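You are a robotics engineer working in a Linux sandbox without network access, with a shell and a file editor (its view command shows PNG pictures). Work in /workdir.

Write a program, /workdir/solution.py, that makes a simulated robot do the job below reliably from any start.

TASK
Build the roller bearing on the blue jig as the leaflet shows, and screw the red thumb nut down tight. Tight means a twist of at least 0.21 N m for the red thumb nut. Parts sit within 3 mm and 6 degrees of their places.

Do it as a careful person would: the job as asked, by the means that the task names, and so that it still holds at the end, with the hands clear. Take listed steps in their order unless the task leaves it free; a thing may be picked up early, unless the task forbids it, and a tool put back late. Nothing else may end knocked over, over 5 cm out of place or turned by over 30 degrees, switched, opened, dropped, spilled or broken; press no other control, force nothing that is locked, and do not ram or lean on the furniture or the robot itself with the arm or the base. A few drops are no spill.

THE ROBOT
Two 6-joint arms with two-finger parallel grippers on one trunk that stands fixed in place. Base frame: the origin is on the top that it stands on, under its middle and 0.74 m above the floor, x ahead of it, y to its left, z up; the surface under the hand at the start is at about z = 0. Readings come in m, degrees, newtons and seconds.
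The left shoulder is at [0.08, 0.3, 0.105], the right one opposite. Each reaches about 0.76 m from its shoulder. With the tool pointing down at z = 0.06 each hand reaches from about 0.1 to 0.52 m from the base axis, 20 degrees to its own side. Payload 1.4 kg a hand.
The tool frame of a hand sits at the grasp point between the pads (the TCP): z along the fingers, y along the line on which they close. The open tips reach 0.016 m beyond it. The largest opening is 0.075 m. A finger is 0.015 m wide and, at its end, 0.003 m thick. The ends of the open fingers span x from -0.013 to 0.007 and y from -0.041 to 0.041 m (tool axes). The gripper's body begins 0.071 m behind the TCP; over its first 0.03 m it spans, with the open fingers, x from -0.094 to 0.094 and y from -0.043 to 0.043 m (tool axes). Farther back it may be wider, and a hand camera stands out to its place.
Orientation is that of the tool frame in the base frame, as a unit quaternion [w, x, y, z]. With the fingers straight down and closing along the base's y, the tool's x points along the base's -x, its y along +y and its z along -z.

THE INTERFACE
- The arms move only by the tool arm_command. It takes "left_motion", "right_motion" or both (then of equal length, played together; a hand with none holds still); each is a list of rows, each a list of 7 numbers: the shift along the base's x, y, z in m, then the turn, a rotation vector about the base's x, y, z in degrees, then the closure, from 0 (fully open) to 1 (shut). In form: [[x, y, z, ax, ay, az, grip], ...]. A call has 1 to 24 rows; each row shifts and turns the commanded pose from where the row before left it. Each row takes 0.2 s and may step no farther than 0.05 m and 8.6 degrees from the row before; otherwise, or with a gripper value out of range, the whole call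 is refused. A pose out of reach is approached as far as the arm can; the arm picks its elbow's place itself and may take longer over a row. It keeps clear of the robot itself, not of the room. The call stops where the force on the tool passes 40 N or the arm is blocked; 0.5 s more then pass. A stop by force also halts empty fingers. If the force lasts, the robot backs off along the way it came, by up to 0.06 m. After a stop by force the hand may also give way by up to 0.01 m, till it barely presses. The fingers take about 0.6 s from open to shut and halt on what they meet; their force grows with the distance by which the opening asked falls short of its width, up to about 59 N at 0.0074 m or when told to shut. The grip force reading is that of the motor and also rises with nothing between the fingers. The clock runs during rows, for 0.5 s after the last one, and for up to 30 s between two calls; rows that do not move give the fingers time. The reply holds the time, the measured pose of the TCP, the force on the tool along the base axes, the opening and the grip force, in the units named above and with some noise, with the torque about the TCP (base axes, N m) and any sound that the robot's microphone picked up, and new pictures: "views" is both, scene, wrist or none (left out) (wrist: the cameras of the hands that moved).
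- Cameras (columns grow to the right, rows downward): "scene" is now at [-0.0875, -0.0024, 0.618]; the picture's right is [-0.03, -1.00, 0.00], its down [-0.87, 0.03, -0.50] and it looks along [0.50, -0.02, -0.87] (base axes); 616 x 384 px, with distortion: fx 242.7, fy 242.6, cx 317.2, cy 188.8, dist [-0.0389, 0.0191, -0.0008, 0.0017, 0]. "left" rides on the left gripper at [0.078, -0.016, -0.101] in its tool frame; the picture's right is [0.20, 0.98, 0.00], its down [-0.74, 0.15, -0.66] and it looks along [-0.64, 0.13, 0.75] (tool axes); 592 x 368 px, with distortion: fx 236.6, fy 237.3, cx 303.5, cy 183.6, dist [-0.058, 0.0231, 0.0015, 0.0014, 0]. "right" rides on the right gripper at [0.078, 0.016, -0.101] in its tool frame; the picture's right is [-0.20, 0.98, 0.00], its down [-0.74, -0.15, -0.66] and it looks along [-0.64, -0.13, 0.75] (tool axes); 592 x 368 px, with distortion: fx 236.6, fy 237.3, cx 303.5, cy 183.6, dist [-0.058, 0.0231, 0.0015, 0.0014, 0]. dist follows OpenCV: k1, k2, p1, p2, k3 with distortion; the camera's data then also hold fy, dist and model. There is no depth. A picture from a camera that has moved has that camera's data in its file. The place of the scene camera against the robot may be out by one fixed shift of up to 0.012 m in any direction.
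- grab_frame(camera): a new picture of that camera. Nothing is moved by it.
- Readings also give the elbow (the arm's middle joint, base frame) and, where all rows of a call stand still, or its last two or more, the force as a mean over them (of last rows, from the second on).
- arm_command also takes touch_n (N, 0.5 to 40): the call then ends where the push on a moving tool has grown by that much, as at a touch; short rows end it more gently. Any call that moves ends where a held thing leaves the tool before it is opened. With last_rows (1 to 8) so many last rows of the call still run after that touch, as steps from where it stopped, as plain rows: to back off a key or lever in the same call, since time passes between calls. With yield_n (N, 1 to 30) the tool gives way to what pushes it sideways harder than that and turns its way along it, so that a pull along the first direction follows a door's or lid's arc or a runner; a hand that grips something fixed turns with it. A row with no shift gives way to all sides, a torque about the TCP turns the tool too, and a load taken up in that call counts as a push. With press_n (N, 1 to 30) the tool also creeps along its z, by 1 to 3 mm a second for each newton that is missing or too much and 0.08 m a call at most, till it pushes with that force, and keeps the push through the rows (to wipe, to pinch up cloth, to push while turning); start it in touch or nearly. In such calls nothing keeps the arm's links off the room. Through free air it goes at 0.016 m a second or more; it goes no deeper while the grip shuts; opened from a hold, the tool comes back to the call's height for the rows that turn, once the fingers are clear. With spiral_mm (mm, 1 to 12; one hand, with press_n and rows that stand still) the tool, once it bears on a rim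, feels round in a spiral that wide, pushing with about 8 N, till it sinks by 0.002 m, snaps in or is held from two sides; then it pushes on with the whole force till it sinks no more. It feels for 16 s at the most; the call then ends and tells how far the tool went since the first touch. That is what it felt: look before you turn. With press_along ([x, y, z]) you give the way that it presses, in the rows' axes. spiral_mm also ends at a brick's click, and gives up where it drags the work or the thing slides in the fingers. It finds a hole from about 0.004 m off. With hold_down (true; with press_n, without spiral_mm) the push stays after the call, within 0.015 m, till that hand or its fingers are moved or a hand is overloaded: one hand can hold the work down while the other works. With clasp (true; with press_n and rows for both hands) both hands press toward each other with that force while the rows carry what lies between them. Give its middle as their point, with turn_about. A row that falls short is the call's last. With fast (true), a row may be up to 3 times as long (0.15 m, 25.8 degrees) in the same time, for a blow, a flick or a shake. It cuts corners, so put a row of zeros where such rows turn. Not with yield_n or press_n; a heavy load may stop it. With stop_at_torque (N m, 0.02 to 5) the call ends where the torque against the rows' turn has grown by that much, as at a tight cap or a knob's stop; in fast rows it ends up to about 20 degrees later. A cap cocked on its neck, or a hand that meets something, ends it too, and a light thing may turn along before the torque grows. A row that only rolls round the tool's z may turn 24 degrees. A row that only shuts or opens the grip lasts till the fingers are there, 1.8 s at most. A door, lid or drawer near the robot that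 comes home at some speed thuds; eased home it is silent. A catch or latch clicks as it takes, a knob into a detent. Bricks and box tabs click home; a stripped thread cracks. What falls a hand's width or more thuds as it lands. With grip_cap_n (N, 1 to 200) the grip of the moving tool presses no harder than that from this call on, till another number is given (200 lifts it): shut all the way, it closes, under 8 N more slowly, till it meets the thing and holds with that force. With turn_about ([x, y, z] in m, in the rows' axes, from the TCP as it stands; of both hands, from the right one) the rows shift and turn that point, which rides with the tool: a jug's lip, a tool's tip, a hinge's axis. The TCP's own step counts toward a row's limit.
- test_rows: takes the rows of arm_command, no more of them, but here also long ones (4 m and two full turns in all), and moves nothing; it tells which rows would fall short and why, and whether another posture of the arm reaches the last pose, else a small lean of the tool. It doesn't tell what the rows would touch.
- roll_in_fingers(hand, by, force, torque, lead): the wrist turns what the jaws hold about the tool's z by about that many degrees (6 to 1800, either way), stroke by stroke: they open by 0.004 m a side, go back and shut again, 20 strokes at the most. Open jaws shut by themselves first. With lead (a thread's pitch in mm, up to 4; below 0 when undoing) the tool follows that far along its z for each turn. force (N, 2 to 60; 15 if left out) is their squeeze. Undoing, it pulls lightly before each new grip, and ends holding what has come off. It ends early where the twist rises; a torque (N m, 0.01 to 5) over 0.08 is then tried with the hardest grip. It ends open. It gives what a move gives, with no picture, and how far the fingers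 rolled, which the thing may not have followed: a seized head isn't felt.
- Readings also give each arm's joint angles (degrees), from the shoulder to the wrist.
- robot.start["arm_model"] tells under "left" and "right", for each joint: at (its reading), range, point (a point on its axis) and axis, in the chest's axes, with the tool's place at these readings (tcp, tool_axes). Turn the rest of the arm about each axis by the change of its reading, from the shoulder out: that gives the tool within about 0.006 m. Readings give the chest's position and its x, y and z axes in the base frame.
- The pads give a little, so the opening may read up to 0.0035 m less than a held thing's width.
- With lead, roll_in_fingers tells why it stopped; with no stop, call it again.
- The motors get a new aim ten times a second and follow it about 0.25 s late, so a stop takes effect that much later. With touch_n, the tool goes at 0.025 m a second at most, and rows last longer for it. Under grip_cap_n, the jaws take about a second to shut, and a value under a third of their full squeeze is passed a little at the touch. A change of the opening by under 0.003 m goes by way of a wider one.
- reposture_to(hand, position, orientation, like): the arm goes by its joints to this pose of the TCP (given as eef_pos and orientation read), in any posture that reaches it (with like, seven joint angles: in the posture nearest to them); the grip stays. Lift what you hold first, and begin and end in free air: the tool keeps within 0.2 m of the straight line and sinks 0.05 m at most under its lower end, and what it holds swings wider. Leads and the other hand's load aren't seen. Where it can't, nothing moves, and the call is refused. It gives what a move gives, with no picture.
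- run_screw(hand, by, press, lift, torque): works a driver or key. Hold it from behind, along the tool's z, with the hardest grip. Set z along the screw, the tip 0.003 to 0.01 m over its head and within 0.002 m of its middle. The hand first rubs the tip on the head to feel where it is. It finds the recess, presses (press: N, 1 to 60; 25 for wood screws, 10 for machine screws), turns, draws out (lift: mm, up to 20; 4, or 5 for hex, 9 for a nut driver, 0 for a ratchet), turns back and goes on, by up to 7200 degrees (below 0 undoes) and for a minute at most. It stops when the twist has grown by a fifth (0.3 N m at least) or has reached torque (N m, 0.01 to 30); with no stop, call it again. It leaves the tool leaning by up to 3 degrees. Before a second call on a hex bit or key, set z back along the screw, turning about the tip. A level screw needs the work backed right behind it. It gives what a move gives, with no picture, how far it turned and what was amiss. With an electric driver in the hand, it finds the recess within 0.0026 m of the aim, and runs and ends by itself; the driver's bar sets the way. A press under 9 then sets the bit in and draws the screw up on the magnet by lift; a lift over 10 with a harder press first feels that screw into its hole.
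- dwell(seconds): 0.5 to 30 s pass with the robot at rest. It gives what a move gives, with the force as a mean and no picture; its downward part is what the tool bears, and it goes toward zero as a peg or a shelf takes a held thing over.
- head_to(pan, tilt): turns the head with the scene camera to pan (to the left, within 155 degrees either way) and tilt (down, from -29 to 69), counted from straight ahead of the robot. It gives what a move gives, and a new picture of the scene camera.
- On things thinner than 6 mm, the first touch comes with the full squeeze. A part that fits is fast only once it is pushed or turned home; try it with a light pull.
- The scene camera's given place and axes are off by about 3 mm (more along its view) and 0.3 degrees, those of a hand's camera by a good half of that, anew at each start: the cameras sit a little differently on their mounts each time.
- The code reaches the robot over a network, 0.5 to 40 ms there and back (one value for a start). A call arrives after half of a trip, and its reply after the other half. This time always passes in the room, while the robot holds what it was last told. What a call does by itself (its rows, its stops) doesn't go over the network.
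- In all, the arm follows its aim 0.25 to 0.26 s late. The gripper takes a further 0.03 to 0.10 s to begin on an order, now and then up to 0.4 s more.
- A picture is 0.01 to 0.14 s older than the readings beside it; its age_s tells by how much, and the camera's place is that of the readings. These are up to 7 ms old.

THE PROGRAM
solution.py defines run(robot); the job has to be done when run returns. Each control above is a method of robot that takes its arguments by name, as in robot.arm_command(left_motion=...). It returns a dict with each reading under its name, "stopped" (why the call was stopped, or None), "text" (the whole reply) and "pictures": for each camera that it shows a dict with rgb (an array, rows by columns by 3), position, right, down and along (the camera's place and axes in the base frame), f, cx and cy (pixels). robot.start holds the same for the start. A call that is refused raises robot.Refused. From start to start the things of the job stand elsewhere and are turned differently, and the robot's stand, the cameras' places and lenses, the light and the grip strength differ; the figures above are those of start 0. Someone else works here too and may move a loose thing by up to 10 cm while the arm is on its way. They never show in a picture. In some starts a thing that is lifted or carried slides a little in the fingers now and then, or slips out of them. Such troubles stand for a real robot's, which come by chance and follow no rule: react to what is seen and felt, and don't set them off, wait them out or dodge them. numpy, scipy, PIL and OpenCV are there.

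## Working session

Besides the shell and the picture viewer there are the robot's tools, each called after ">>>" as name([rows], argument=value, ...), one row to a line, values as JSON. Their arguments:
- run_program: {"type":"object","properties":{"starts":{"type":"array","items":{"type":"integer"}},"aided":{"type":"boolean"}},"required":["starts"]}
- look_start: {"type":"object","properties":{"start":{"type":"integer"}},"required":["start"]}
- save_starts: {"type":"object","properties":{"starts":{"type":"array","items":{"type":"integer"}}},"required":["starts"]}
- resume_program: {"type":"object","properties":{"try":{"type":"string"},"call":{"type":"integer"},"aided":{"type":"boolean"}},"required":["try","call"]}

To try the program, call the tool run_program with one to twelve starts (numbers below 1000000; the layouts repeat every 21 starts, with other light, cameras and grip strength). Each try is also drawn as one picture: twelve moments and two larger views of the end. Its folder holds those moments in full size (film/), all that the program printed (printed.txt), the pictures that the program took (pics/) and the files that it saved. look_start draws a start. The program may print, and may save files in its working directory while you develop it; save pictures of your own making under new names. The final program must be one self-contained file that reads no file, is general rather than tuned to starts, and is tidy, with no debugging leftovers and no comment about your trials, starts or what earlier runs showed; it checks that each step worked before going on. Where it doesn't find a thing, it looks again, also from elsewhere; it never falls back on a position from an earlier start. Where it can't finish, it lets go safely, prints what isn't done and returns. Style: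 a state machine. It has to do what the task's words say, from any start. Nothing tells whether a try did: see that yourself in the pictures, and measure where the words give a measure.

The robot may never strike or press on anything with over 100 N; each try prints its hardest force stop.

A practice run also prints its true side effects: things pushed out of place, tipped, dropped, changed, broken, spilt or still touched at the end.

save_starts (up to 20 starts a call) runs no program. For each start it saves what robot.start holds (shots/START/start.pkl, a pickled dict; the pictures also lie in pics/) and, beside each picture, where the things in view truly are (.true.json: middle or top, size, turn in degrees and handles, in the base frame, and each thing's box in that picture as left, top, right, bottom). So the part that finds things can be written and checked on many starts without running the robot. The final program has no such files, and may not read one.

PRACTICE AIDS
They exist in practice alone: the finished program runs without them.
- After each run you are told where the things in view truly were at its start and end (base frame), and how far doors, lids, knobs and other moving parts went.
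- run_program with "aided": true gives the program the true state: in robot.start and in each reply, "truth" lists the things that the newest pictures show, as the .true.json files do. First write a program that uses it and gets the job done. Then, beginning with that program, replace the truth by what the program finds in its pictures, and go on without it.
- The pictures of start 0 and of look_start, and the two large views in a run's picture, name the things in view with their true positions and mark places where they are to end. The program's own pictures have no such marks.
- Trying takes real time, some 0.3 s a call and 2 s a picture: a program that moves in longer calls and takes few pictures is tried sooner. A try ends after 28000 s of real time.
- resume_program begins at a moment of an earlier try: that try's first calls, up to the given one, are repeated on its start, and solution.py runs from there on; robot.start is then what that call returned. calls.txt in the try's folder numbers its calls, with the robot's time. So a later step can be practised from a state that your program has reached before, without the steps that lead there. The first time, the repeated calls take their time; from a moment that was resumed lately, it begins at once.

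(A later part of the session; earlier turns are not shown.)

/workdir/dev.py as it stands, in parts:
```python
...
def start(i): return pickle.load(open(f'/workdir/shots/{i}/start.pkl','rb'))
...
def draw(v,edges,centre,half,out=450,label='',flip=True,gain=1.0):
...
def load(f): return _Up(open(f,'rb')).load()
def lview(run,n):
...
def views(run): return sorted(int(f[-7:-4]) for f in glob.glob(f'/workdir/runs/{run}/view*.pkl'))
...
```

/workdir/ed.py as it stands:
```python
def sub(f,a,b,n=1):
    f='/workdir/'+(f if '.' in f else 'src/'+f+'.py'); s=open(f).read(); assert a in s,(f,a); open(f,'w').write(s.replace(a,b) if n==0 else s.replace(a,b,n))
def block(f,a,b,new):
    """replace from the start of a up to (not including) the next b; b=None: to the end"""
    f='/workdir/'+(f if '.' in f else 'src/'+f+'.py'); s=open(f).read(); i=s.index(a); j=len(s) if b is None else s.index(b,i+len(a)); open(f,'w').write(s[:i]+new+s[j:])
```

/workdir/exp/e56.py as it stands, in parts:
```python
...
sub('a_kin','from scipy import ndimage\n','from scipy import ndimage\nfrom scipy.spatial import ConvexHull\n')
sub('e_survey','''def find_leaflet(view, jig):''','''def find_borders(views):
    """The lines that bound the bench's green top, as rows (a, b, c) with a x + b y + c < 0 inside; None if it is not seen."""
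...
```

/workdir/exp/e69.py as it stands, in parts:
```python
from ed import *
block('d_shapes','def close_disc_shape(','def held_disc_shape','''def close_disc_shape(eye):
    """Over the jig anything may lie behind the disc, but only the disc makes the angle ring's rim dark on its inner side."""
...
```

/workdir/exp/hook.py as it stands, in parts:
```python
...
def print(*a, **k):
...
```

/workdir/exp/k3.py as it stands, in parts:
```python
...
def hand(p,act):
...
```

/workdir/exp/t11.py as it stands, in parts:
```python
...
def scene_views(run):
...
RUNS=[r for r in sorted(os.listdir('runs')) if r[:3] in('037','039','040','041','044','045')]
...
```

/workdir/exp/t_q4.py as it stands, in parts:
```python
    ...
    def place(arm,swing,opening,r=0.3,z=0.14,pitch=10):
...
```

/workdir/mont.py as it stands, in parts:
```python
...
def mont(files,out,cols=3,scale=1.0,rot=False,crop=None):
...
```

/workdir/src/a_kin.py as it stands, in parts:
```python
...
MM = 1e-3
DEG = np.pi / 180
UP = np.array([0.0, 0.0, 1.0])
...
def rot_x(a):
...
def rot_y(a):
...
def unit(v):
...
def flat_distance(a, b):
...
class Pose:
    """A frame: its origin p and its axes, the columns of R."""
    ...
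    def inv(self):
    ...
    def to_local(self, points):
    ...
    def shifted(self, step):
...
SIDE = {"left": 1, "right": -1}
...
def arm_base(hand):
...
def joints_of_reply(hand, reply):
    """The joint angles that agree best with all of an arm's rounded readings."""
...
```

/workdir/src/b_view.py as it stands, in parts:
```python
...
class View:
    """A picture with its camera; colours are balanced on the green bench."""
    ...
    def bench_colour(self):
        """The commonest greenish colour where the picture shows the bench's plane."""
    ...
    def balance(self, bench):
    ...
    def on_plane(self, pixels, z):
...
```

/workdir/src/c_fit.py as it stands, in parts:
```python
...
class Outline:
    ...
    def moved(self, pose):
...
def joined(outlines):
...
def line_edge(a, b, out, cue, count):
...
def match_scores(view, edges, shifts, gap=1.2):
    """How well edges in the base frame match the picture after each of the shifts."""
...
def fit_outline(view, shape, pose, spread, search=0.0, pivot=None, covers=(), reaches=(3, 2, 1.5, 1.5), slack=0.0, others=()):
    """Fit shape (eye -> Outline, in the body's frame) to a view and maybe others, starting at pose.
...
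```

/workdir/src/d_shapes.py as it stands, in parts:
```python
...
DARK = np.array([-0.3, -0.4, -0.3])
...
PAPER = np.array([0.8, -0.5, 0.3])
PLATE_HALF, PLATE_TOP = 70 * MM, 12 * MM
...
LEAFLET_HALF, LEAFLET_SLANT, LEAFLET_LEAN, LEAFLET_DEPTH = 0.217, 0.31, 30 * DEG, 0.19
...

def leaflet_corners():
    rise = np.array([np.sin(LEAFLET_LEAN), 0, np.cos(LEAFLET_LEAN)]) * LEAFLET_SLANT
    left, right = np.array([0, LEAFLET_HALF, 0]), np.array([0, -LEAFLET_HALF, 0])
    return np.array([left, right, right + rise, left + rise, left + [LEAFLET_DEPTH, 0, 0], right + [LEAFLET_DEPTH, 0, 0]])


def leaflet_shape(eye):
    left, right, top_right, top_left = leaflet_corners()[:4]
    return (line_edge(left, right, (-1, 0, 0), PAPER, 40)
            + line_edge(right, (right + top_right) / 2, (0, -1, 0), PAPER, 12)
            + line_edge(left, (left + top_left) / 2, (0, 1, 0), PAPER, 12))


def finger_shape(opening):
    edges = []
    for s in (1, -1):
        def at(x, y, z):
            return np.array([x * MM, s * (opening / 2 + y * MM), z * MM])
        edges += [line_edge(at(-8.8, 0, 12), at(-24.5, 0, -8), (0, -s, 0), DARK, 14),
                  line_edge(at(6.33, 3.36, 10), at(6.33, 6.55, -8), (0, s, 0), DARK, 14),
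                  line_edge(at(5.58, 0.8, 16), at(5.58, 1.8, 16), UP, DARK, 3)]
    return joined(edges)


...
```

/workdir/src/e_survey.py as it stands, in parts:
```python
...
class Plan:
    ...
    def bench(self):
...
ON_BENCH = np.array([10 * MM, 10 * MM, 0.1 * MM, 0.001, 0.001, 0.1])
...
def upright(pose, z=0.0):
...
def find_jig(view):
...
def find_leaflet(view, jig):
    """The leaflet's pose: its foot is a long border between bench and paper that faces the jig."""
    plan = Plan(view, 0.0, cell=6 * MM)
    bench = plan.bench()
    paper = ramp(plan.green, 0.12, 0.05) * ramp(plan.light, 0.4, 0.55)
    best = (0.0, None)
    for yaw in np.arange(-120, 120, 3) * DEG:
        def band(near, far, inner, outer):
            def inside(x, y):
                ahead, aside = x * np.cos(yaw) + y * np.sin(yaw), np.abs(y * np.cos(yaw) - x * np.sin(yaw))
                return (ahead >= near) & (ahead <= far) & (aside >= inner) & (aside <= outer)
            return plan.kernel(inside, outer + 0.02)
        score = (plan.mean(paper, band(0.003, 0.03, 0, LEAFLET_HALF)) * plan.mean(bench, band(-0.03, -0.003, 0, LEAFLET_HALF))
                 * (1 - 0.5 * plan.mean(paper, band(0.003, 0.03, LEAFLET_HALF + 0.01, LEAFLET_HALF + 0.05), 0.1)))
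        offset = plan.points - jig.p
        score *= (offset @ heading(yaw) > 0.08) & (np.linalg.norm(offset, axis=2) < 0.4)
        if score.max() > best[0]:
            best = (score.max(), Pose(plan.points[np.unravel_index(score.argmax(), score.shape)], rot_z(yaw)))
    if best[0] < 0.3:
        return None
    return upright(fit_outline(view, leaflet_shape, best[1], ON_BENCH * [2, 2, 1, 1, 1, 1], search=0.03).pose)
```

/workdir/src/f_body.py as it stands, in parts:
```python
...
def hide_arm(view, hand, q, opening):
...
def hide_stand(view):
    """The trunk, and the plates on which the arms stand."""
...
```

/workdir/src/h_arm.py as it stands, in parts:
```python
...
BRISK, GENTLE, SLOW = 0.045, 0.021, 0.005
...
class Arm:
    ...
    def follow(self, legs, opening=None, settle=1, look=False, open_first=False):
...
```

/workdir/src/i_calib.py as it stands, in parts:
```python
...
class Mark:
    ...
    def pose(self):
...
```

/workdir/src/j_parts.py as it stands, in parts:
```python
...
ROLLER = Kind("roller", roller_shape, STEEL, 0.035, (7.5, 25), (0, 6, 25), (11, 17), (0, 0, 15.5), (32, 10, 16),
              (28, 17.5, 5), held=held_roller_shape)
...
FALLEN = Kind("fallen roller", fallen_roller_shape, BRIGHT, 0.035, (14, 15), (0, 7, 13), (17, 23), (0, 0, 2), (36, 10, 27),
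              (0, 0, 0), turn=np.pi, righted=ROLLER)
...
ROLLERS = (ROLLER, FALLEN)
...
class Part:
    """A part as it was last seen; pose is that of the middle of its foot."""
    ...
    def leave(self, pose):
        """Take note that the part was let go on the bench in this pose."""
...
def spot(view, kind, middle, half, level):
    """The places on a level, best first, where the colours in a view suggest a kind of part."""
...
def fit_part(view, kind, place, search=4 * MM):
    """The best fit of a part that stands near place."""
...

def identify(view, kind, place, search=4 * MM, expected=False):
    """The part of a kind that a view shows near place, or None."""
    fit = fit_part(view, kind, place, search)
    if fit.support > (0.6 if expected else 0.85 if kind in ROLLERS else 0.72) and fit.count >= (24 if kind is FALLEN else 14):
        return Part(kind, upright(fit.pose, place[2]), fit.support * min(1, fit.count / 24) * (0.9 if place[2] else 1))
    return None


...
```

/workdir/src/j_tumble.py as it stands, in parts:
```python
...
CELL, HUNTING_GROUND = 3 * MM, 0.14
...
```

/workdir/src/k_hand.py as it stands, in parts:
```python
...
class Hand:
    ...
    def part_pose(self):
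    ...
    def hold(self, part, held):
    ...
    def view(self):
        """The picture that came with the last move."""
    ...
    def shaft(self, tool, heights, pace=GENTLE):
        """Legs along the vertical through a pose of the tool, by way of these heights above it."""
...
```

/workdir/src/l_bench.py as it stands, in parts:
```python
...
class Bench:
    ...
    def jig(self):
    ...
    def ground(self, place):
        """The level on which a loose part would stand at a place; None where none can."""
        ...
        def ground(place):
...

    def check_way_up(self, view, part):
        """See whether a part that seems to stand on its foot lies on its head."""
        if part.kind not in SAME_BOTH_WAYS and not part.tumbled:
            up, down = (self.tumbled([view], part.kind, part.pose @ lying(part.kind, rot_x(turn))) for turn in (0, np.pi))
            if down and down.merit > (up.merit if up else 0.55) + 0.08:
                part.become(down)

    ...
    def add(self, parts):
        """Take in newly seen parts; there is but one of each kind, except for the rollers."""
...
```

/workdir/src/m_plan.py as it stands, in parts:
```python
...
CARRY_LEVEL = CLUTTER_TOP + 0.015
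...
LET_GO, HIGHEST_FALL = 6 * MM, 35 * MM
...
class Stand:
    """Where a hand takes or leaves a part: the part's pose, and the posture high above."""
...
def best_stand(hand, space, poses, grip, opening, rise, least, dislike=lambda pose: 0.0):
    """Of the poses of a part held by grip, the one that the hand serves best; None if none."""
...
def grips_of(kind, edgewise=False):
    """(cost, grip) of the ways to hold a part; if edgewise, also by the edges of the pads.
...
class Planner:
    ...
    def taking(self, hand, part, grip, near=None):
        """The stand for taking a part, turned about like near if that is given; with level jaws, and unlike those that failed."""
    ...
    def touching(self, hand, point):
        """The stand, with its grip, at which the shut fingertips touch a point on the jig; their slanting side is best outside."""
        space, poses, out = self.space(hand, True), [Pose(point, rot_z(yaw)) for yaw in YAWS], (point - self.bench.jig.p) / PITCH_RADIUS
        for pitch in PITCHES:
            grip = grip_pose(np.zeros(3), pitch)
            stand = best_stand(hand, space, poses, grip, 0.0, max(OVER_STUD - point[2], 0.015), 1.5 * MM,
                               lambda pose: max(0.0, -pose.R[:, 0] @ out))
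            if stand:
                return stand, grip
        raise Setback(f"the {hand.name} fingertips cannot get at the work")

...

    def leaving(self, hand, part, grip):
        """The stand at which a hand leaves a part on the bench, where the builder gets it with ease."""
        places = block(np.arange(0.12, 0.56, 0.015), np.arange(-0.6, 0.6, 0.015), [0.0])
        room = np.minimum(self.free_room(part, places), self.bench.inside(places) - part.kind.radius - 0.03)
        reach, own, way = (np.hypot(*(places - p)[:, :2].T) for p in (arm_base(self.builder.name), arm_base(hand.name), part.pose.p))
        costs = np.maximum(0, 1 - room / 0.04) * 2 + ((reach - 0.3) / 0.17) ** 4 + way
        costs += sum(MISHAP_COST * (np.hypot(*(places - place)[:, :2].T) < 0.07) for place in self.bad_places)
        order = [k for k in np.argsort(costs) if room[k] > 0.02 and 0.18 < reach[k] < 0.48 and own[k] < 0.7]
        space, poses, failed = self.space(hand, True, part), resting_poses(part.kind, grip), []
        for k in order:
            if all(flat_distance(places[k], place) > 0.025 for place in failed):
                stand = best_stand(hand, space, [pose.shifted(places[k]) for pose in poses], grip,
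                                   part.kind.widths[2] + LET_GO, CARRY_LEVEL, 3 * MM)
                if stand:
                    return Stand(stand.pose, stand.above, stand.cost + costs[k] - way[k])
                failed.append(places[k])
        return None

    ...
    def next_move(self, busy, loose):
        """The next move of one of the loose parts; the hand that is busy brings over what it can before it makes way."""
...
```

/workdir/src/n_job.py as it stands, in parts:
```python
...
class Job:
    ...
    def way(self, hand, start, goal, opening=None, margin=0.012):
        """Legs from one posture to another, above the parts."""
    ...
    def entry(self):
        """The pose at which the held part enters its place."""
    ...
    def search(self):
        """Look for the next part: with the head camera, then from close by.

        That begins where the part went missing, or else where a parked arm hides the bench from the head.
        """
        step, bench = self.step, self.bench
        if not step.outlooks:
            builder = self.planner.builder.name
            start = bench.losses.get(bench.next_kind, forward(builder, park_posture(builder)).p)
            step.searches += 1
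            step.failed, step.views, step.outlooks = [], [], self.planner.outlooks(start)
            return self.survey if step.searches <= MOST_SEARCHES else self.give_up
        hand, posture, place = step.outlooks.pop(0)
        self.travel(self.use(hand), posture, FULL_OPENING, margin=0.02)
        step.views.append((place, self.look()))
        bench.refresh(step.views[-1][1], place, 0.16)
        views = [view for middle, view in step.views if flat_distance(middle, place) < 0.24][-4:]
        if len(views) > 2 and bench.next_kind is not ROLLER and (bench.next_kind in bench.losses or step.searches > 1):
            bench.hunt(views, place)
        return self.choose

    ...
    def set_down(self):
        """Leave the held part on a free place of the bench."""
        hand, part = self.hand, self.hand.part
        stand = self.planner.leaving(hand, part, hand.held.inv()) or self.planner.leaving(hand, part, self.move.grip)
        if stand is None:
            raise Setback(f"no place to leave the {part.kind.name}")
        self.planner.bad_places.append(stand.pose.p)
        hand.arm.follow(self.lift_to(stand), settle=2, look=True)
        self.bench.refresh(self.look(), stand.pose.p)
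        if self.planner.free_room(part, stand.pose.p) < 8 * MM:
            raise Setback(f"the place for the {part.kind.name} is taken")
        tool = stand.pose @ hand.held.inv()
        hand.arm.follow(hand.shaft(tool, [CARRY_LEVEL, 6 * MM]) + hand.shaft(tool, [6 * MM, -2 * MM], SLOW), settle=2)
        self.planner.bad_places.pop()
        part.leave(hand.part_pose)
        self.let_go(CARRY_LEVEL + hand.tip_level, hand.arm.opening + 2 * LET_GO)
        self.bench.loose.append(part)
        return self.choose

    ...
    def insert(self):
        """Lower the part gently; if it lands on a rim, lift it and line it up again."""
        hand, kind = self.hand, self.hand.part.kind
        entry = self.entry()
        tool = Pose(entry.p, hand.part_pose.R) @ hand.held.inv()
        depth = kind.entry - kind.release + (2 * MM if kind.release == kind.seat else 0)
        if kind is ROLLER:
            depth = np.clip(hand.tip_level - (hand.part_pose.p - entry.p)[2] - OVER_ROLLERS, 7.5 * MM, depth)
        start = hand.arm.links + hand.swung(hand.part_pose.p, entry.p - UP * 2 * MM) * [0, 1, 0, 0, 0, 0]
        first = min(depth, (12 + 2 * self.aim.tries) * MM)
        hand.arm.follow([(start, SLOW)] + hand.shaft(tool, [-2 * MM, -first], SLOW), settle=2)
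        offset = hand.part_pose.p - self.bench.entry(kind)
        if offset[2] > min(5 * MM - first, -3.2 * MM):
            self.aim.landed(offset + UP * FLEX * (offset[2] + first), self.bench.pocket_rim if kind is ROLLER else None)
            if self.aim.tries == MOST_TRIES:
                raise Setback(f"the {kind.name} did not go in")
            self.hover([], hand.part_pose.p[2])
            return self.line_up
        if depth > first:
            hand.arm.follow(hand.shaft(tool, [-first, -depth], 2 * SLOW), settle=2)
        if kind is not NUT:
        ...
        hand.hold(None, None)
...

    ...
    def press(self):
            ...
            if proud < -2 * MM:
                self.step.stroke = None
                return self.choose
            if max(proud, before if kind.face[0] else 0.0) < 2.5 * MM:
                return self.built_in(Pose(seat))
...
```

```bash
cd /workdir && grep -n "leaflet_corners" src/*.py exp/hook.py; cat > exp/e73.py <<'E'
from ed import *
block('d_shapes','def leaflet_corners','def finger_shape','''def leaflet_shape(eye):
    """The leaflet's foot, the lower halves of its sides, and the dark square that shows the bearing from above."""
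    left, right, rise = np.array([0, LEAFLET_HALF, 0]), np.array([0, -LEAFLET_HALF, 0]), UP * LEAFLET_SLANT / 2
    sheet = [line_edge(left, right, -UP, PAPER, 40)] + [line_edge(end, end + rise, unit(end), PAPER, 12) for end in (left, right)]
    side = line_edge((0, -0.035, 0.035), (0, 0.035, 0.035), UP, DARK, 6)
    square = [side.moved(Pose((0, -0.1, 0.047), rot_x(k * np.pi / 2))) for k in range(4)]
    return joined(sheet + square).moved(Pose(R=rot_y(LEAFLET_LEAN)))


''')
sub('e_survey','''    return upright(fit_outline(view, leaflet_shape, best[1], ON_BENCH * [2, 2, 1, 1, 1, 1], search=0.03).pose)''',
'''    rough = fit_outline(view, leaflet_shape, best[1], ON_BENCH * [6, 6, 1, 1, 1, 1], search=0.1)
    return upright(fit_outline(view, leaflet_shape, rough.pose, ON_BENCH * [2, 2, 1, 1, 1, 1], search=0.03).pose)''')
sub('l_bench','''    def check_way_up(self''','''    def hunt_roller(self, views, middle):
        """Look for a fallen roller that the last of the views shows poorly, but another one shows in the same place."""
        for level in (0.0, PLATE_TOP):
            places = [place for place in spot(views[-1], FALLEN, middle, (HUNTING_GROUND,) * 2, level) if self.ground(place) == level]
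            for part in filter(None, (identify(views[-1], FALLEN, place, expected=True) for place in places[:4])):
                others = filter(None, (identify(view, FALLEN, part.pose.p, expected=True) for view in views[:-1]))
                if any(flat_distance(other.pose.p, part.pose.p) < 2.5 * MM and abs(other.pose.R[:, 0] @ part.pose.R[:, 1]) < 0.2
                       for other in others):
                    self.add([part])

    def check_way_up(self''')
sub('n_job','''        if len(views) > 2 and bench.next_kind is not ROLLER and (bench.next_kind in bench.losses or step.searches > 1):
''','''        if bench.next_kind is ROLLER:
            bench.hunt_roller(views, place)
        elif len(views) > 2 and (bench.next_kind in bench.losses or step.searches > 1):
''')
sub('n_job','''                self.step.stroke = None
                return self.choose
''','''                self.step.stroke, self.bench.losses[kind] = None, self.bench.jig.p
                return self.choose
''')
sub('n_job','''        hand, part = self.hand, self.hand.part
        stand = self.planner.leaving''','''        hand, part = self.hand, self.hand.part
        if part.brought:
            self.planner.bad_places.append(part.pose.p)
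        stand = self.planner.leaving''')
sub('n_job','"""Leave the held part on a free place of the bench."""','"""Leave the held part on a free place of the bench, other than one to which it was brought in vain."""')
sub('m_plan','''                stand = best_stand(hand, space, [pose.shifted(places[k]) for pose in poses], grip,
                                   part.kind.widths[2] + LET_GO, CARRY_LEVEL, 3 * MM)
''','''                out = unit((places[k] - arm_base(hand.name)) * [1, 1, 0]) * (part.kind is FALLEN)
                stand = best_stand(hand, space, [pose.shifted(places[k]) for pose in poses], grip,
                                   part.kind.widths[2] + LET_GO, CARRY_LEVEL, 3 * MM, lambda pose: 2 * (pose.R[:, 1] @ out) ** 2)
''')
sub('m_plan','''        """The stand at which a hand leaves a part on the bench, where the builder gets it with ease."""''',
'''        """The stand at which a hand leaves a part where the builder gets it with ease; a fallen roller best points at the arm."""''')
sub('n_job','''        offset = hand.part_pose.p - self.bench.entry(kind)
        if offset[2] > min(5 * MM - first, -3.2 * MM):
''','''        short = hand.part_pose.p[2] - entry.p[2] + first
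        if kind is ROLLER and 2.5 * MM < short < 5 * MM:
            hand.arm.follow(hand.shaft(tool, [-first, -first - short], SLOW), settle=2)
        offset = hand.part_pose.p - self.bench.entry(kind)
        if offset[2] > min((3 if kind is ROLLER else 5) * MM - first, -3.2 * MM):
''')
E
python3 -c "exec(open('exp/e73.py').read())" && cat src/h_arm.py | sed -n 1,166p; python3 exp/t12.py
```

```text
src/d_shapes.py:79:def leaflet_corners():
src/d_shapes.py:86:    left, right, top_right, top_left = leaflet_corners()[:4]


# --------------------------------------------------------------------------
# Moving an arm
# --------------------------------------------------------------------------

FULL_OPENING = 0.075
PLAY = np.array([0.17, 0.05, 0.05, 0.06, 0.12, 0.18]) * DEG
DRAG = np.array([0.33, 0.1, 0.85, 0.75, 0.75, 0.65]) * DEG
DRAG_PER_TORQUE = np.array([0, 0.12, 0, 0, 0, 0]) * DEG
STIFFNESS = np.array([80, 80, 80, 10, 10, 10])
BRISK, GENTLE, SLOW = 0.045, 0.021, 0.005
BACK_OFF = np.repeat([0.025, 15 * DEG], 3)


class Setback(Exception):
    """Something did not go as planned; the job takes stock and goes on."""


class Arm:
    """One arm in terms of its motors' angles.

    Friction holds each joint short of its aim, so the aim is set ahead by a
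    lead that is learnt on the way.  side tells on which side of its play each
    joint rests; goals are postures of the links, which lag by that play.
    """

    def __init__(self, robot, name):
        self.robot, self.name = robot, name
        self.reply = robot.start
        self.q = joints_of_reply(name, self.reply)
        self.aim, self.trail, self.cornered = None, [], False
        self.side, self.load, self.grip = np.zeros(6), NO_LOAD, 0.0
        self.learnt = np.zeros((2, 6))

    @property
    def opening(self):
        return self.reply[self.name + "_gripper_width"]

    @property
    def links(self):
        return self.q - PLAY * self.side

    @property
    def state(self):
        return self.q, self.side, self.load

    def note(self, reply, passed=()):
        """Take in a reply, after a move through the postures passed."""
        self.reply = reply
        for q in list(passed) + [joints_of_reply(self.name, reply)]:
            self.side = np.clip(self.side + (q - self.q) / PLAY, -1, 1)
            self.q = q

    def aim_for(self, q, way):
        """The aim that brings joints that go that way (1 or -1; 0 to rest) to q."""
        own = weight_torques(self.name, q)
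        drag = DRAG + DRAG_PER_TORQUE * np.abs(own) + (self.learnt[0] - self.learnt[1]) / 2
        sag = (weight_torques(self.name, q, self.load) - own) / STIFFNESS
        return np.clip(q + way * drag + self.learnt.mean(0) - sag, JOINT_LOW, JOINT_HIGH)

    def learn(self, goal, way):
        miss = np.clip(goal - self.q, -0.8 * DEG, 0.8 * DEG)
        self.learnt = np.clip(self.learnt + 0.3 * miss * np.array([way > 0, way < 0]), -1.2 * DEG, 1.2 * DEG)

    def forget_aim(self):
        """Have the aim set anew before the next move; a stop of either arm may change it."""
        self.aim = None

    def fix_aim(self):
        """Make the aim known; where the arm ran out of reach, go back along the trail."""
        self.aim = self.aim_for(self.q, 0)
        here = tool = forward(self.name, self.aim)
        while self.cornered and self.trail and (np.abs(here.twist_to(tool)) < BACK_OFF).all():
            self.aim = self.trail.pop()
            tool = forward(self.name, self.aim)
        self.cornered = False
        x, y, z, w = Rotation.from_matrix(tool.R).as_quat()
        self.note(self.robot.reposture_to(hand=self.name, position=tool.p.tolist(), orientation=[w, x, y, z],
                                          like=reading_of_joints(self.name, self.aim)))

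    def rows(self, aims, grips=None):
        poses = [forward(self.name, q) for q in [self.aim] + aims]
        return [[*(a.twist_to(b) / np.repeat([1, DEG], 3)).tolist(), float(grip)]
                for a, b, grip in zip(poses, poses[1:], grips or [self.grip] * len(aims))]

    def reaches(self, aims):
        """Whether the robot would go through these aims; it is asked only near its own body or a joint's end."""
        points = hand_points(self.name, self.opening)
        if arm_gap(STAND, self.name, Pose(), aims, points, slice(None)) > 0.025 and min(map(joint_room, aims)) > 0:
            return True
        return "fall short" not in self.robot.test_rows(**{self.name + "_motion": self.rows(aims[:24])})["text"]

    def send(self, aims, grips=None, passed=(), look=False, **options):
        """Play a row for each aim; raises Setback if the call ends early."""
        path, rows = [self.aim] + aims, self.rows(aims, grips)
        self.aim, self.grip = aims[-1], rows[-1][6]
        for first in range(0, len(rows), 24):
            if look and first + 24 >= len(rows):
                options["views"] = "wrist"
            reply = self.robot.arm_command(**{self.name + "_motion": rows[first:first + 24]}, **options)
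            stop = reply["stopped"] or next((key for key in reply if "out of reach" in key), None)
            if stop:
                self.note(reply)
                self.trail += aims[:np.argmin(np.abs(np.array(path) - self.q).max(1))]
                self.aim, self.cornered = None, "out of reach" in stop
                raise Setback(f"the {self.name} arm stopped: {stop}")
        self.trail = self.trail[-100:] + aims
        self.note(reply, passed)

    def rows_to(self, a, b, pace=BRISK):
        """Aims from a (left out) to b, each within the limits of a row."""
        count = 1
        while True:
            aims = [a + (b - a) * k / count for k in range(count + 1)]
            poses = [forward(self.name, q) for q in aims]
            steps = np.linalg.norm(np.reshape([p.twist_to(n) for p, n in zip(poses, poses[1:])], (-1, 2, 3)), axis=2)
            excess = (steps / [pace, 8.4 * DEG]).max()
            if excess <= 1:
                return aims[1:]
            count = max(count + 1, int(count * excess))

    def course(self, legs, settle=1, wait=False):
        """The aims for straight joint moves through legs, a list of (posture, pace); the postures passed; the joints' last way.

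        After settle rows of rest the aim is drawn back, which stops all creep.
        """
        if self.aim is None:
            self.fix_aim()
        aims, passed, way, run = [self.aim] * (1 + wait), [self.q], np.zeros(6), np.zeros(6)
        for links, pace in legs:
            q = passed[-1]
            step = links - q + PLAY * np.where(way, way, self.side)
            way = np.where(np.abs(step) > 0.1 * DEG, np.sign(step), way)
            goal = np.where(np.abs(step) > 0.1 * DEG, links + PLAY * way, q)
            run = np.where(run * (goal - q) > 0, run, 0) + goal - q
            start = self.aim_for(q, way)
            if pace < BRISK and np.abs(start - aims[-1]).max() > 1 * DEG:
                aims += self.rows_to(aims[-1], start)
            aims += self.rows_to(aims[-1], self.aim_for(goal, way), pace)
            passed.append(goal)
        if settle:
            aims += aims[-1:] * settle + [self.aim_for(goal, 0.2 * way)]
        return aims[1:], passed[1:], way * (np.abs(run) > 0.7 * DEG)

    def follow(self, legs, opening=None, settle=1, look=False, open_first=False):
        aims, passed, way = self.course(legs, settle, open_first)
        self.send(aims, None if opening is None else [1 - opening / FULL_OPENING] * len(aims), passed[:-1], look)
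        return passed[-1], way

    def trim(self, links, tolerance):
        """Inch the joints toward links till each is within its tolerance; they move in jerks."""
        push, last, rest = np.zeros(6), np.zeros(6), self.q
        for _ in range(8):
            way = np.sign(links - self.links) * (np.abs(links - self.links) > tolerance)
            if not way.any():
                break
            push = np.where(way == last, push + 0.1 * DEG, -0.05 * DEG)
            goal, last = np.where(way, links + PLAY * way, np.where(np.isinf(tolerance), rest, self.q)), way
            aim = self.aim_for(goal, way) + way * push
            if not self.reaches([aim]):
                break
            self.send([aim, aim, self.aim_for(goal, 0)])

    def set_opening(self, opening, look=False):
        self.send([self.aim], [1 - opening / FULL_OPENING], look=look)
```

View /workdir/v/a.png

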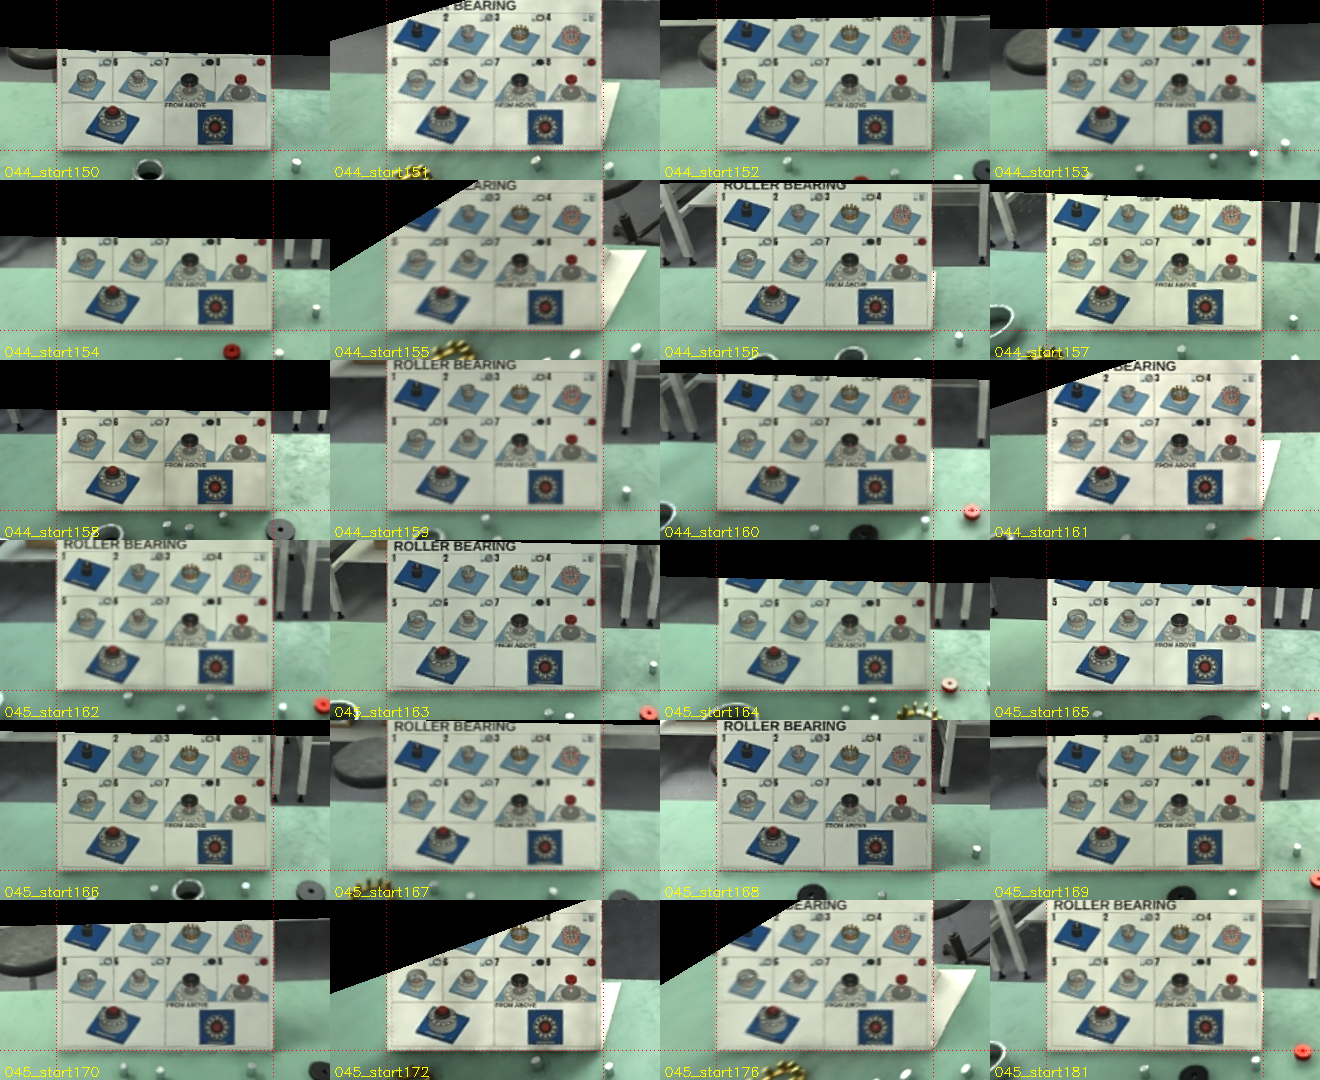

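```bash
cd /workdir && cat > exp/t14.py <<'E'
import sys,os; sys.path.insert(0,'/workdir/exp')
from t11 import *
ref={}
for run in RUNS:
    vs=scene_views(run)
    if vs and int(run[9:])%21 not in ref:
        jig=find_jig(vs[0]); L=find_leaflet(vs[0],jig); ref[int(run[9:])%21]=L.shifted(-jig.p)
out=[]
for i in list(range(24))+[25,29,35,42]:
    r=start(i); v=View(r['pictures']['scene']); v.balance(v.bench_colour()); hide_stand(v)
    for h in SIDE: hide_arm(v,h,joints_of_reply(h,r),0.075)
    jig=find_jig(v); L=jig and find_leaflet(v,jig)
    out.append((i,None if not L else (ref[i%21].to_local(L.p-jig.p)[:2]*1000).round().astype(int).tolist()))
print(out)
E
python3 exp/t14.py
```

```text
[(0, [0, 0]), (1, [2, 221]), (2, [-2, -2]), (3, [0, 1]), (4, [3, -1]), (5, [3, 222]), (6, [0, 0]), (7, [-1, -3]), (8, [-1, -1]), (9, [-1, 0]), (10, [-4, 7]), (11, [2, 184]), (12, [4, 221]), (13, [1, 0]), (14, [1, 0]), (15, [-3, 222]), (16, [3, 1]), (17, [1, 223]), (18, [2, 182]), (19, [-2, 222]), (20, [2, 1]), (21, [1, -2]), (22, [0, 222]), (23, [0, -3]), (25, [0, -2]), (29, [0, 0]), (35, [0, 0]), (42, [1, 0])]
```

```bash
cd /workdir && cat > exp/t15.py <<'E'
import sys; sys.path.insert(0,'/workdir')
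from dev import *
run='045_start168'
job,name,n=load(f'runs/{run}/job268.pkl'); b=job.bench
vs=[]
for n in views(run):
    if 268<=n<=335:
        v=lview(run,n)
        if v.phase!='search': continue
        place=v.on_plane(v.middle[None],0.0)[0]; vs.append((place,v))
        V=[w for m,w in vs if flat_distance(m,place)<0.24][-4:]
        b.loose=[p for p in b.loose if p.kind not in ROLLERS]; t=time.time()
        b.hunt_roller(V,place)
        f=[((p.pose.p*1000).round(),round(p.merit,2)) for p in b.loose if p.kind in ROLLERS]
        if f: print(n,f,round(time.time()-t,2))
for j in (347,350):
    job,name,n=load(f'runs/{run}/job{j}.pkl'); pl=job.planner; h=job.hand
    if h.part:
        st=pl.leaving(h,h.part,h.held.inv()); p=h.part; p.leave(st.pose); job.bench.loose.append(p); h.hold(None,None)
    for k in range(4):
        m=pl.next_move(h,job.bench.loose); print(j,m.hand.name,m.part.kind.name,m.part.pose.p,m.direct,round(m.cost,2))
        if m.direct: break
        if m.part.brought: pl.bad_places.append(m.part.pose.p)
        m.part.leave(pl.leaving(m.hand,m.part,m.grip).pose)
E
python3 exp/t15.py
```

```text
286 [(array([302.,  20.,  12.]), 0.73)] 0.45
291 [(array([205.,  99.,  12.]), 0.8)] 0.51
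296 [(array([206.,  52.,  12.]), 0.65)] 0.34
335 [(array([301.,  20.,  12.]), 0.8)] 0.45
347 left fallen roller [0.135 0.015 0.   ] False 3.05
347 right fallen roller [ 0.12 -0.06  0.  ] False 1.47
347 right roller [0.135 0.09  0.   ] True 0.14
350 left fallen roller [0.1337 0.0146 0.    ] False 3.23
350 right fallen roller [ 0.12 -0.06  0.  ] False 1.95
350 right roller [0.135 0.09  0.   ] True 0.14
```

```bash
cd /workdir && cat > exp/e74.py <<'E'
from ed import *
block('e_survey','    rough = fit_outline(view, leaflet_shape',None,'''    pose = best[1]
    shifts = block(np.arange(-0.015, 0.016, 3 * MM), np.arange(-0.3, 0.3, 3 * MM), [0.0]) @ pose.R.T
    pose = pose.shifted(shifts[match_scores(view, leaflet_shape(None).moved(pose), shifts, 3).argmax()])
    return upright(fit_outline(view, leaflet_shape, pose, ON_BENCH * [2, 2, 1, 1, 1, 1], search=0.02).pose)
''')
sub('m_plan','''                if stand:
                    return Stand(stand.pose, stand.above, stand.cost + costs[k] - way[k])''','''                if stand and (part.kind is not FALLEN or self.gets_up(stand.pose)):
                    return Stand(stand.pose, stand.above, stand.cost + costs[k] - way[k])''')
sub('m_plan','''    def leaving(self''','''    def gets_up(self, pose):
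        """Whether a fallen roller that is left in this pose comes to stand, or can then be taken aslant."""
        return pose.tilt > 45 * DEG or any(self.taking(hand, Part(FALLEN, pose), grip)
                                           for hand in self.hands for _, grip in grips_of(FALLEN)[:2])

    def leaving(self''')
E
python3 -c "exec(open('exp/e74.py').read())"; python3 exp/t14.py & cat > exp/q30.py <<'E'
import sys; sys.path.insert(0,'/workdir')
from dev import *
run='045_start168'; ims=[]
for P,ns in (((0.205,0.099,0.012),(285,286,287,289,290,291)),((0.206,0.052,0.012),(286,287,289,290,291,296))):
    P=np.array(P)
    for n in ns:
        v=lview(run,n); f=fit_part(v,FALLEN,P)
        ims.append(draw(v,[FALLEN.shape(f.pose.to_local(v.pose.p)).moved(f.pose)],P,0.04,220,f'{n} {f.support:.2f} {f.count}'))
mont(ims,'v/a.png',6)
E
python3 exp/q30.py; python3 exp/t15.py | tail -5; wait
```

```text
347 right fallen roller [ 0.12 -0.06  0.  ] False 1.47
347 right roller [0.135 0.09  0.   ] True 0.14
350 right fallen roller [0.1337 0.0146 0.    ] False 3.32
350 right fallen roller [ 0.12 -0.06  0.  ] False 1.47
350 right roller [0.135 0.09  0.   ] True 0.14
[(0, [0, 0]), (1, [1, -1]), (2, [-2, -2]), (3, [0, 1]), (4, [3, -1]), (5, [1, -1]), (6, [0, 0]), (7, [-1, -3]), (8, [-1, -1]), (9, [-1, 0]), (10, [-4, 7]), (11, [2, 1]), (12, [-1, -1]), (13, [1, 0]), (14, [1, 0]), (15, [-4, 1]), (16, [3, 1]), (17, [3, 0]), (18, [1, -1]), (19, [-1, 2]), (20, [2, 1]), (21, [1, -2]), (22, [0, 1]), (23, [0, -3]), (25, [0, -2]), (29, [0, 0]), (35, [0, 0]), (42, [1, 1])]
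```

View /workdir/v/a.png

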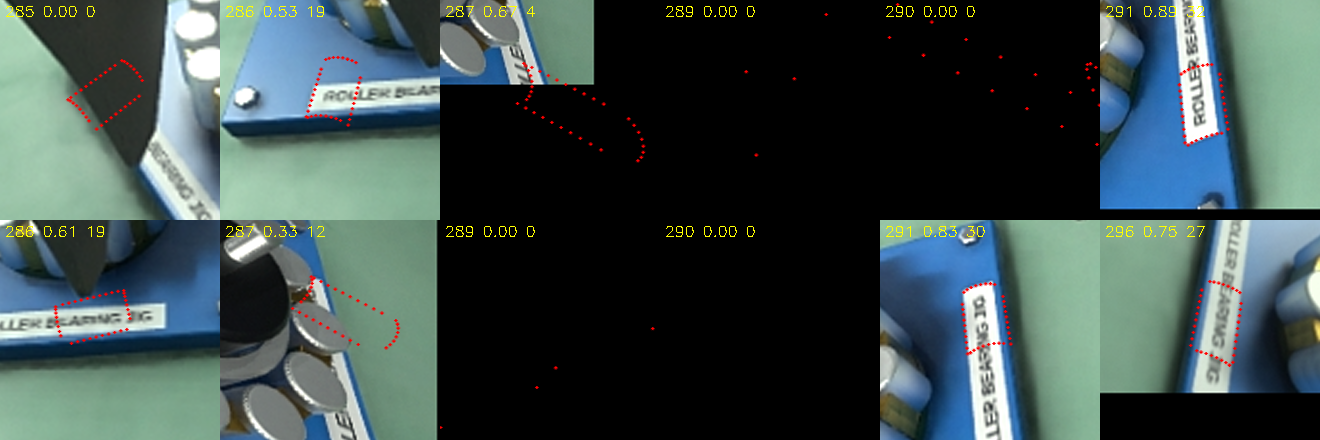

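```bash
cd /workdir && cat > exp/e75.py <<'E'
from ed import *
sub('j_parts','''def identify(view''','''def runs_on(view, pose):
    """Whether what looks like a fallen roller is part of a longer bright strip, such as the jig's label."""
    edges = FALLEN.shape(pose.to_local(view.pose.p))
    sides = edges[np.abs(edges.out[:, 0]) < 0.5].moved(pose)
    return match_scores(view, sides, np.outer((-0.028, 0.028), pose.R[:, 0]), 2).max() > 0.65


def identify(view''')
sub('j_parts','''    if fit.support > (0.6 if expected else 0.85 if kind in ROLLERS else 0.72) and fit.count >= (24 if kind is FALLEN else 14):
''','''    if kind is FALLEN and (fit.count < 24 or runs_on(view, fit.pose)):
        return None
    if fit.support > (0.6 if expected else 0.85 if kind in ROLLERS else 0.72) and fit.count >= 14:
''')
E
python3 -c "exec(open('exp/e75.py').read())"; cat > exp/q30.py <<'E'
import sys; sys.path.insert(0,'/workdir')
from dev import *
run='045_start168'
for P in ((0.205,0.099,0.012),(0.206,0.052,0.012),(0.206,0.075,0.012),(0.301,0.02,0.012),(0.134,0.015,0)):
    P=np.array(P); out=[]
    for n in views(run):
        if (n<200 and P[0]>0.3) or (P[2]==0)!=(n>350): continue
        v=lview(run,n); f=fit_part(v,FALLEN,P)
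        if f.count>=24:
            e=FALLEN.shape(f.pose.to_local(v.pose.p)); s=e[np.abs(e.out[:,0])<0.5].moved(f.pose)
            out.append([f.support]+[match_scores(v,s,np.outer((-0.028,0.028),f.pose.R[:,0]),g).max() for g in (1.2,2,3)])
    out=np.array(out); print(P,len(out)); print(np.percentile(out,(0,10,50,90,100),axis=0).T.round(2))
E
python3 exp/q30.py
```

```text
[0.205 0.099 0.012] 8
[[0.67 0.69 0.81 0.89 0.89]
 [0.5  0.59 0.82 0.92 0.96]
 [0.77 0.78 0.89 0.96 0.99]
 [0.88 0.91 0.95 0.99 1.  ]]
[0.206 0.052 0.012] 17
[[0.67 0.68 0.81 0.89 0.93]
 [0.09 0.14 0.52 0.94 0.94]
 [0.17 0.21 0.67 0.97 0.98]
 [0.19 0.33 0.77 0.99 1.  ]]
[0.206 0.075 0.012] 8
[[0.67 0.69 0.77 0.81 0.81]
 [0.77 0.81 0.91 0.95 0.95]
 [0.85 0.86 0.96 0.98 0.98]
 [0.86 0.88 0.97 0.98 0.99]]
[0.301 0.02  0.012] 12
[[ 0.67  0.7   0.81  0.89  0.94]
 [-0.03 -0.02  0.14  0.19  0.31]
 [-0.11  0.06  0.22  0.28  0.38]
 [-0.24  0.05  0.22  0.33  0.42]]
[0.134 0.015 0.   ] 26
[[ 0.89  0.92  0.94  0.96  0.97]
 [-0.03 -0.02 -0.01 -0.    0.  ]
 [-0.04 -0.03 -0.02 -0.01 -0.  ]
 [-0.05 -0.04 -0.03 -0.02 -0.01]]
```

```bash
cd /workdir && sed -i 's/pose.R\[:, 0\]), 2).max() > 0.65/pose.R[:, 0]), 3).max() > 0.55/' src/j_parts.py && python3 exp/t15.py | head -4; ls runs/045_start168 | grep job26; python3 build.py resume=runs/045_start168/job263.pkl stop="len(job.bench.built) > 13"
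```

```text
286 [(array([302.,  20.,  12.]), 0.73)] 0.35
335 [(array([301.,  20.,  12.]), 0.8)] 0.33
347 left fallen roller [0.135 0.015 0.   ] False 3.05
347 right fallen roller [ 0.12 -0.06  0.  ] False 1.47
job261.pkl
job262.pkl
job263.pkl
job268.pkl
['begin', 'survey', 'search', 'choose', 'draw_near', 'approach', 'grasp', 'set_down', 'carry', 'line_up', 'insert', 'screw', 'regrip', 'release', 'inspect', 'press', 'recover', 'finish', 'give_up']
2932 lines
```

>>> resume_program(try="045_start168", call=263)

```text
start 168: the program ran to its end; ended at 1171 s after 177 calls; force stops 0; side effects: none; picture: runs/046_start168/film.png
truly, at the start (base frame, m): bearing roller middle [0.371, 0.034, 0.013], turned -11.0 degrees; bearing roller middle [0.405, -0.027, 0.013], turned 166.0 degrees; bearing roller middle [0.161, -0.002, 0.013], turned 150.0 degrees; bearing roller middle [0.151, -0.265, 0.013], turned 159.0 degrees; bearing roller middle [0.386, -0.158, 0.013], turned 7.0 degrees; bearing roller middle [0.286, 0.178, 0.013], turned -119.0 degrees; bearing roller middle [0.143, -0.141, 0.013], turned 156.0 degrees; bearing roller middle [0.356, -0.216, 0.013], turned -36.0 degrees; bearing roller middle [0.521, -0.222, 0.013], turned 149.0 degrees; bearing roller middle [0.12, -0.034, 0.013], turned 118.0 degrees; bearing roller middle [0.264, -0.31, 0.013], turned -114.0 degrees; bearing roller middle [0.119, 0.108, 0.013], turned -142.0 degrees; ribbed inner ring middle [0.157, 0.18, 0.016], turned 170.0 degrees; brass cage middle [0.299, 0.31, 0.013], turned 5.0 degrees; wide outer ring middle [0.414, 0.465, 0.018], turned -38.0 degrees; clamp disc middle [0.41, 0.102, 0.005], turned -79.0 degrees
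truly, at the end (base frame, m): bearing roller middle [0.269, 0.034, 0.03], turned -36.0 degrees; bearing roller middle [0.25, 0.103, 0.03], turned -97.0 degrees; bearing roller middle [0.269, 0.106, 0.03], turned -75.0 degrees; bearing roller middle [0.238, 0.089, 0.03], turned -52.0 degrees; bearing roller middle [0.132, 0.016, 0.007], turned 150.0 degrees; bearing roller middle [0.232, 0.07, 0.03], turned 109.0 degrees; bearing roller middle [0.238, 0.052, 0.03], turned 173.0 degrees; bearing roller middle [0.288, 0.038, 0.03], turned -75.0 degrees; bearing roller middle [0.251, 0.039, 0.03], turned -62.0 degrees; bearing roller middle [0.301, 0.089, 0.03], turned -151.0 degrees; bearing roller middle [0.287, 0.102, 0.03], turned -174.0 degrees; bearing roller middle [0.306, 0.071, 0.03], turned -81.0 degrees; ribbed inner ring middle [0.27, 0.07, 0.028], turned 154.0 degrees; brass cage middle [0.269, 0.07, 0.025], turned -60.0 degrees; wide outer ring middle [0.414, 0.465, 0.018], turned -38.0 degrees; thin angle ring middle [0.192, 0.403, 0.007], turned 116.0 degrees
Not done: roller, outer ring, angle ring, clamp disc, thumb nut
calls 440 built 13
```

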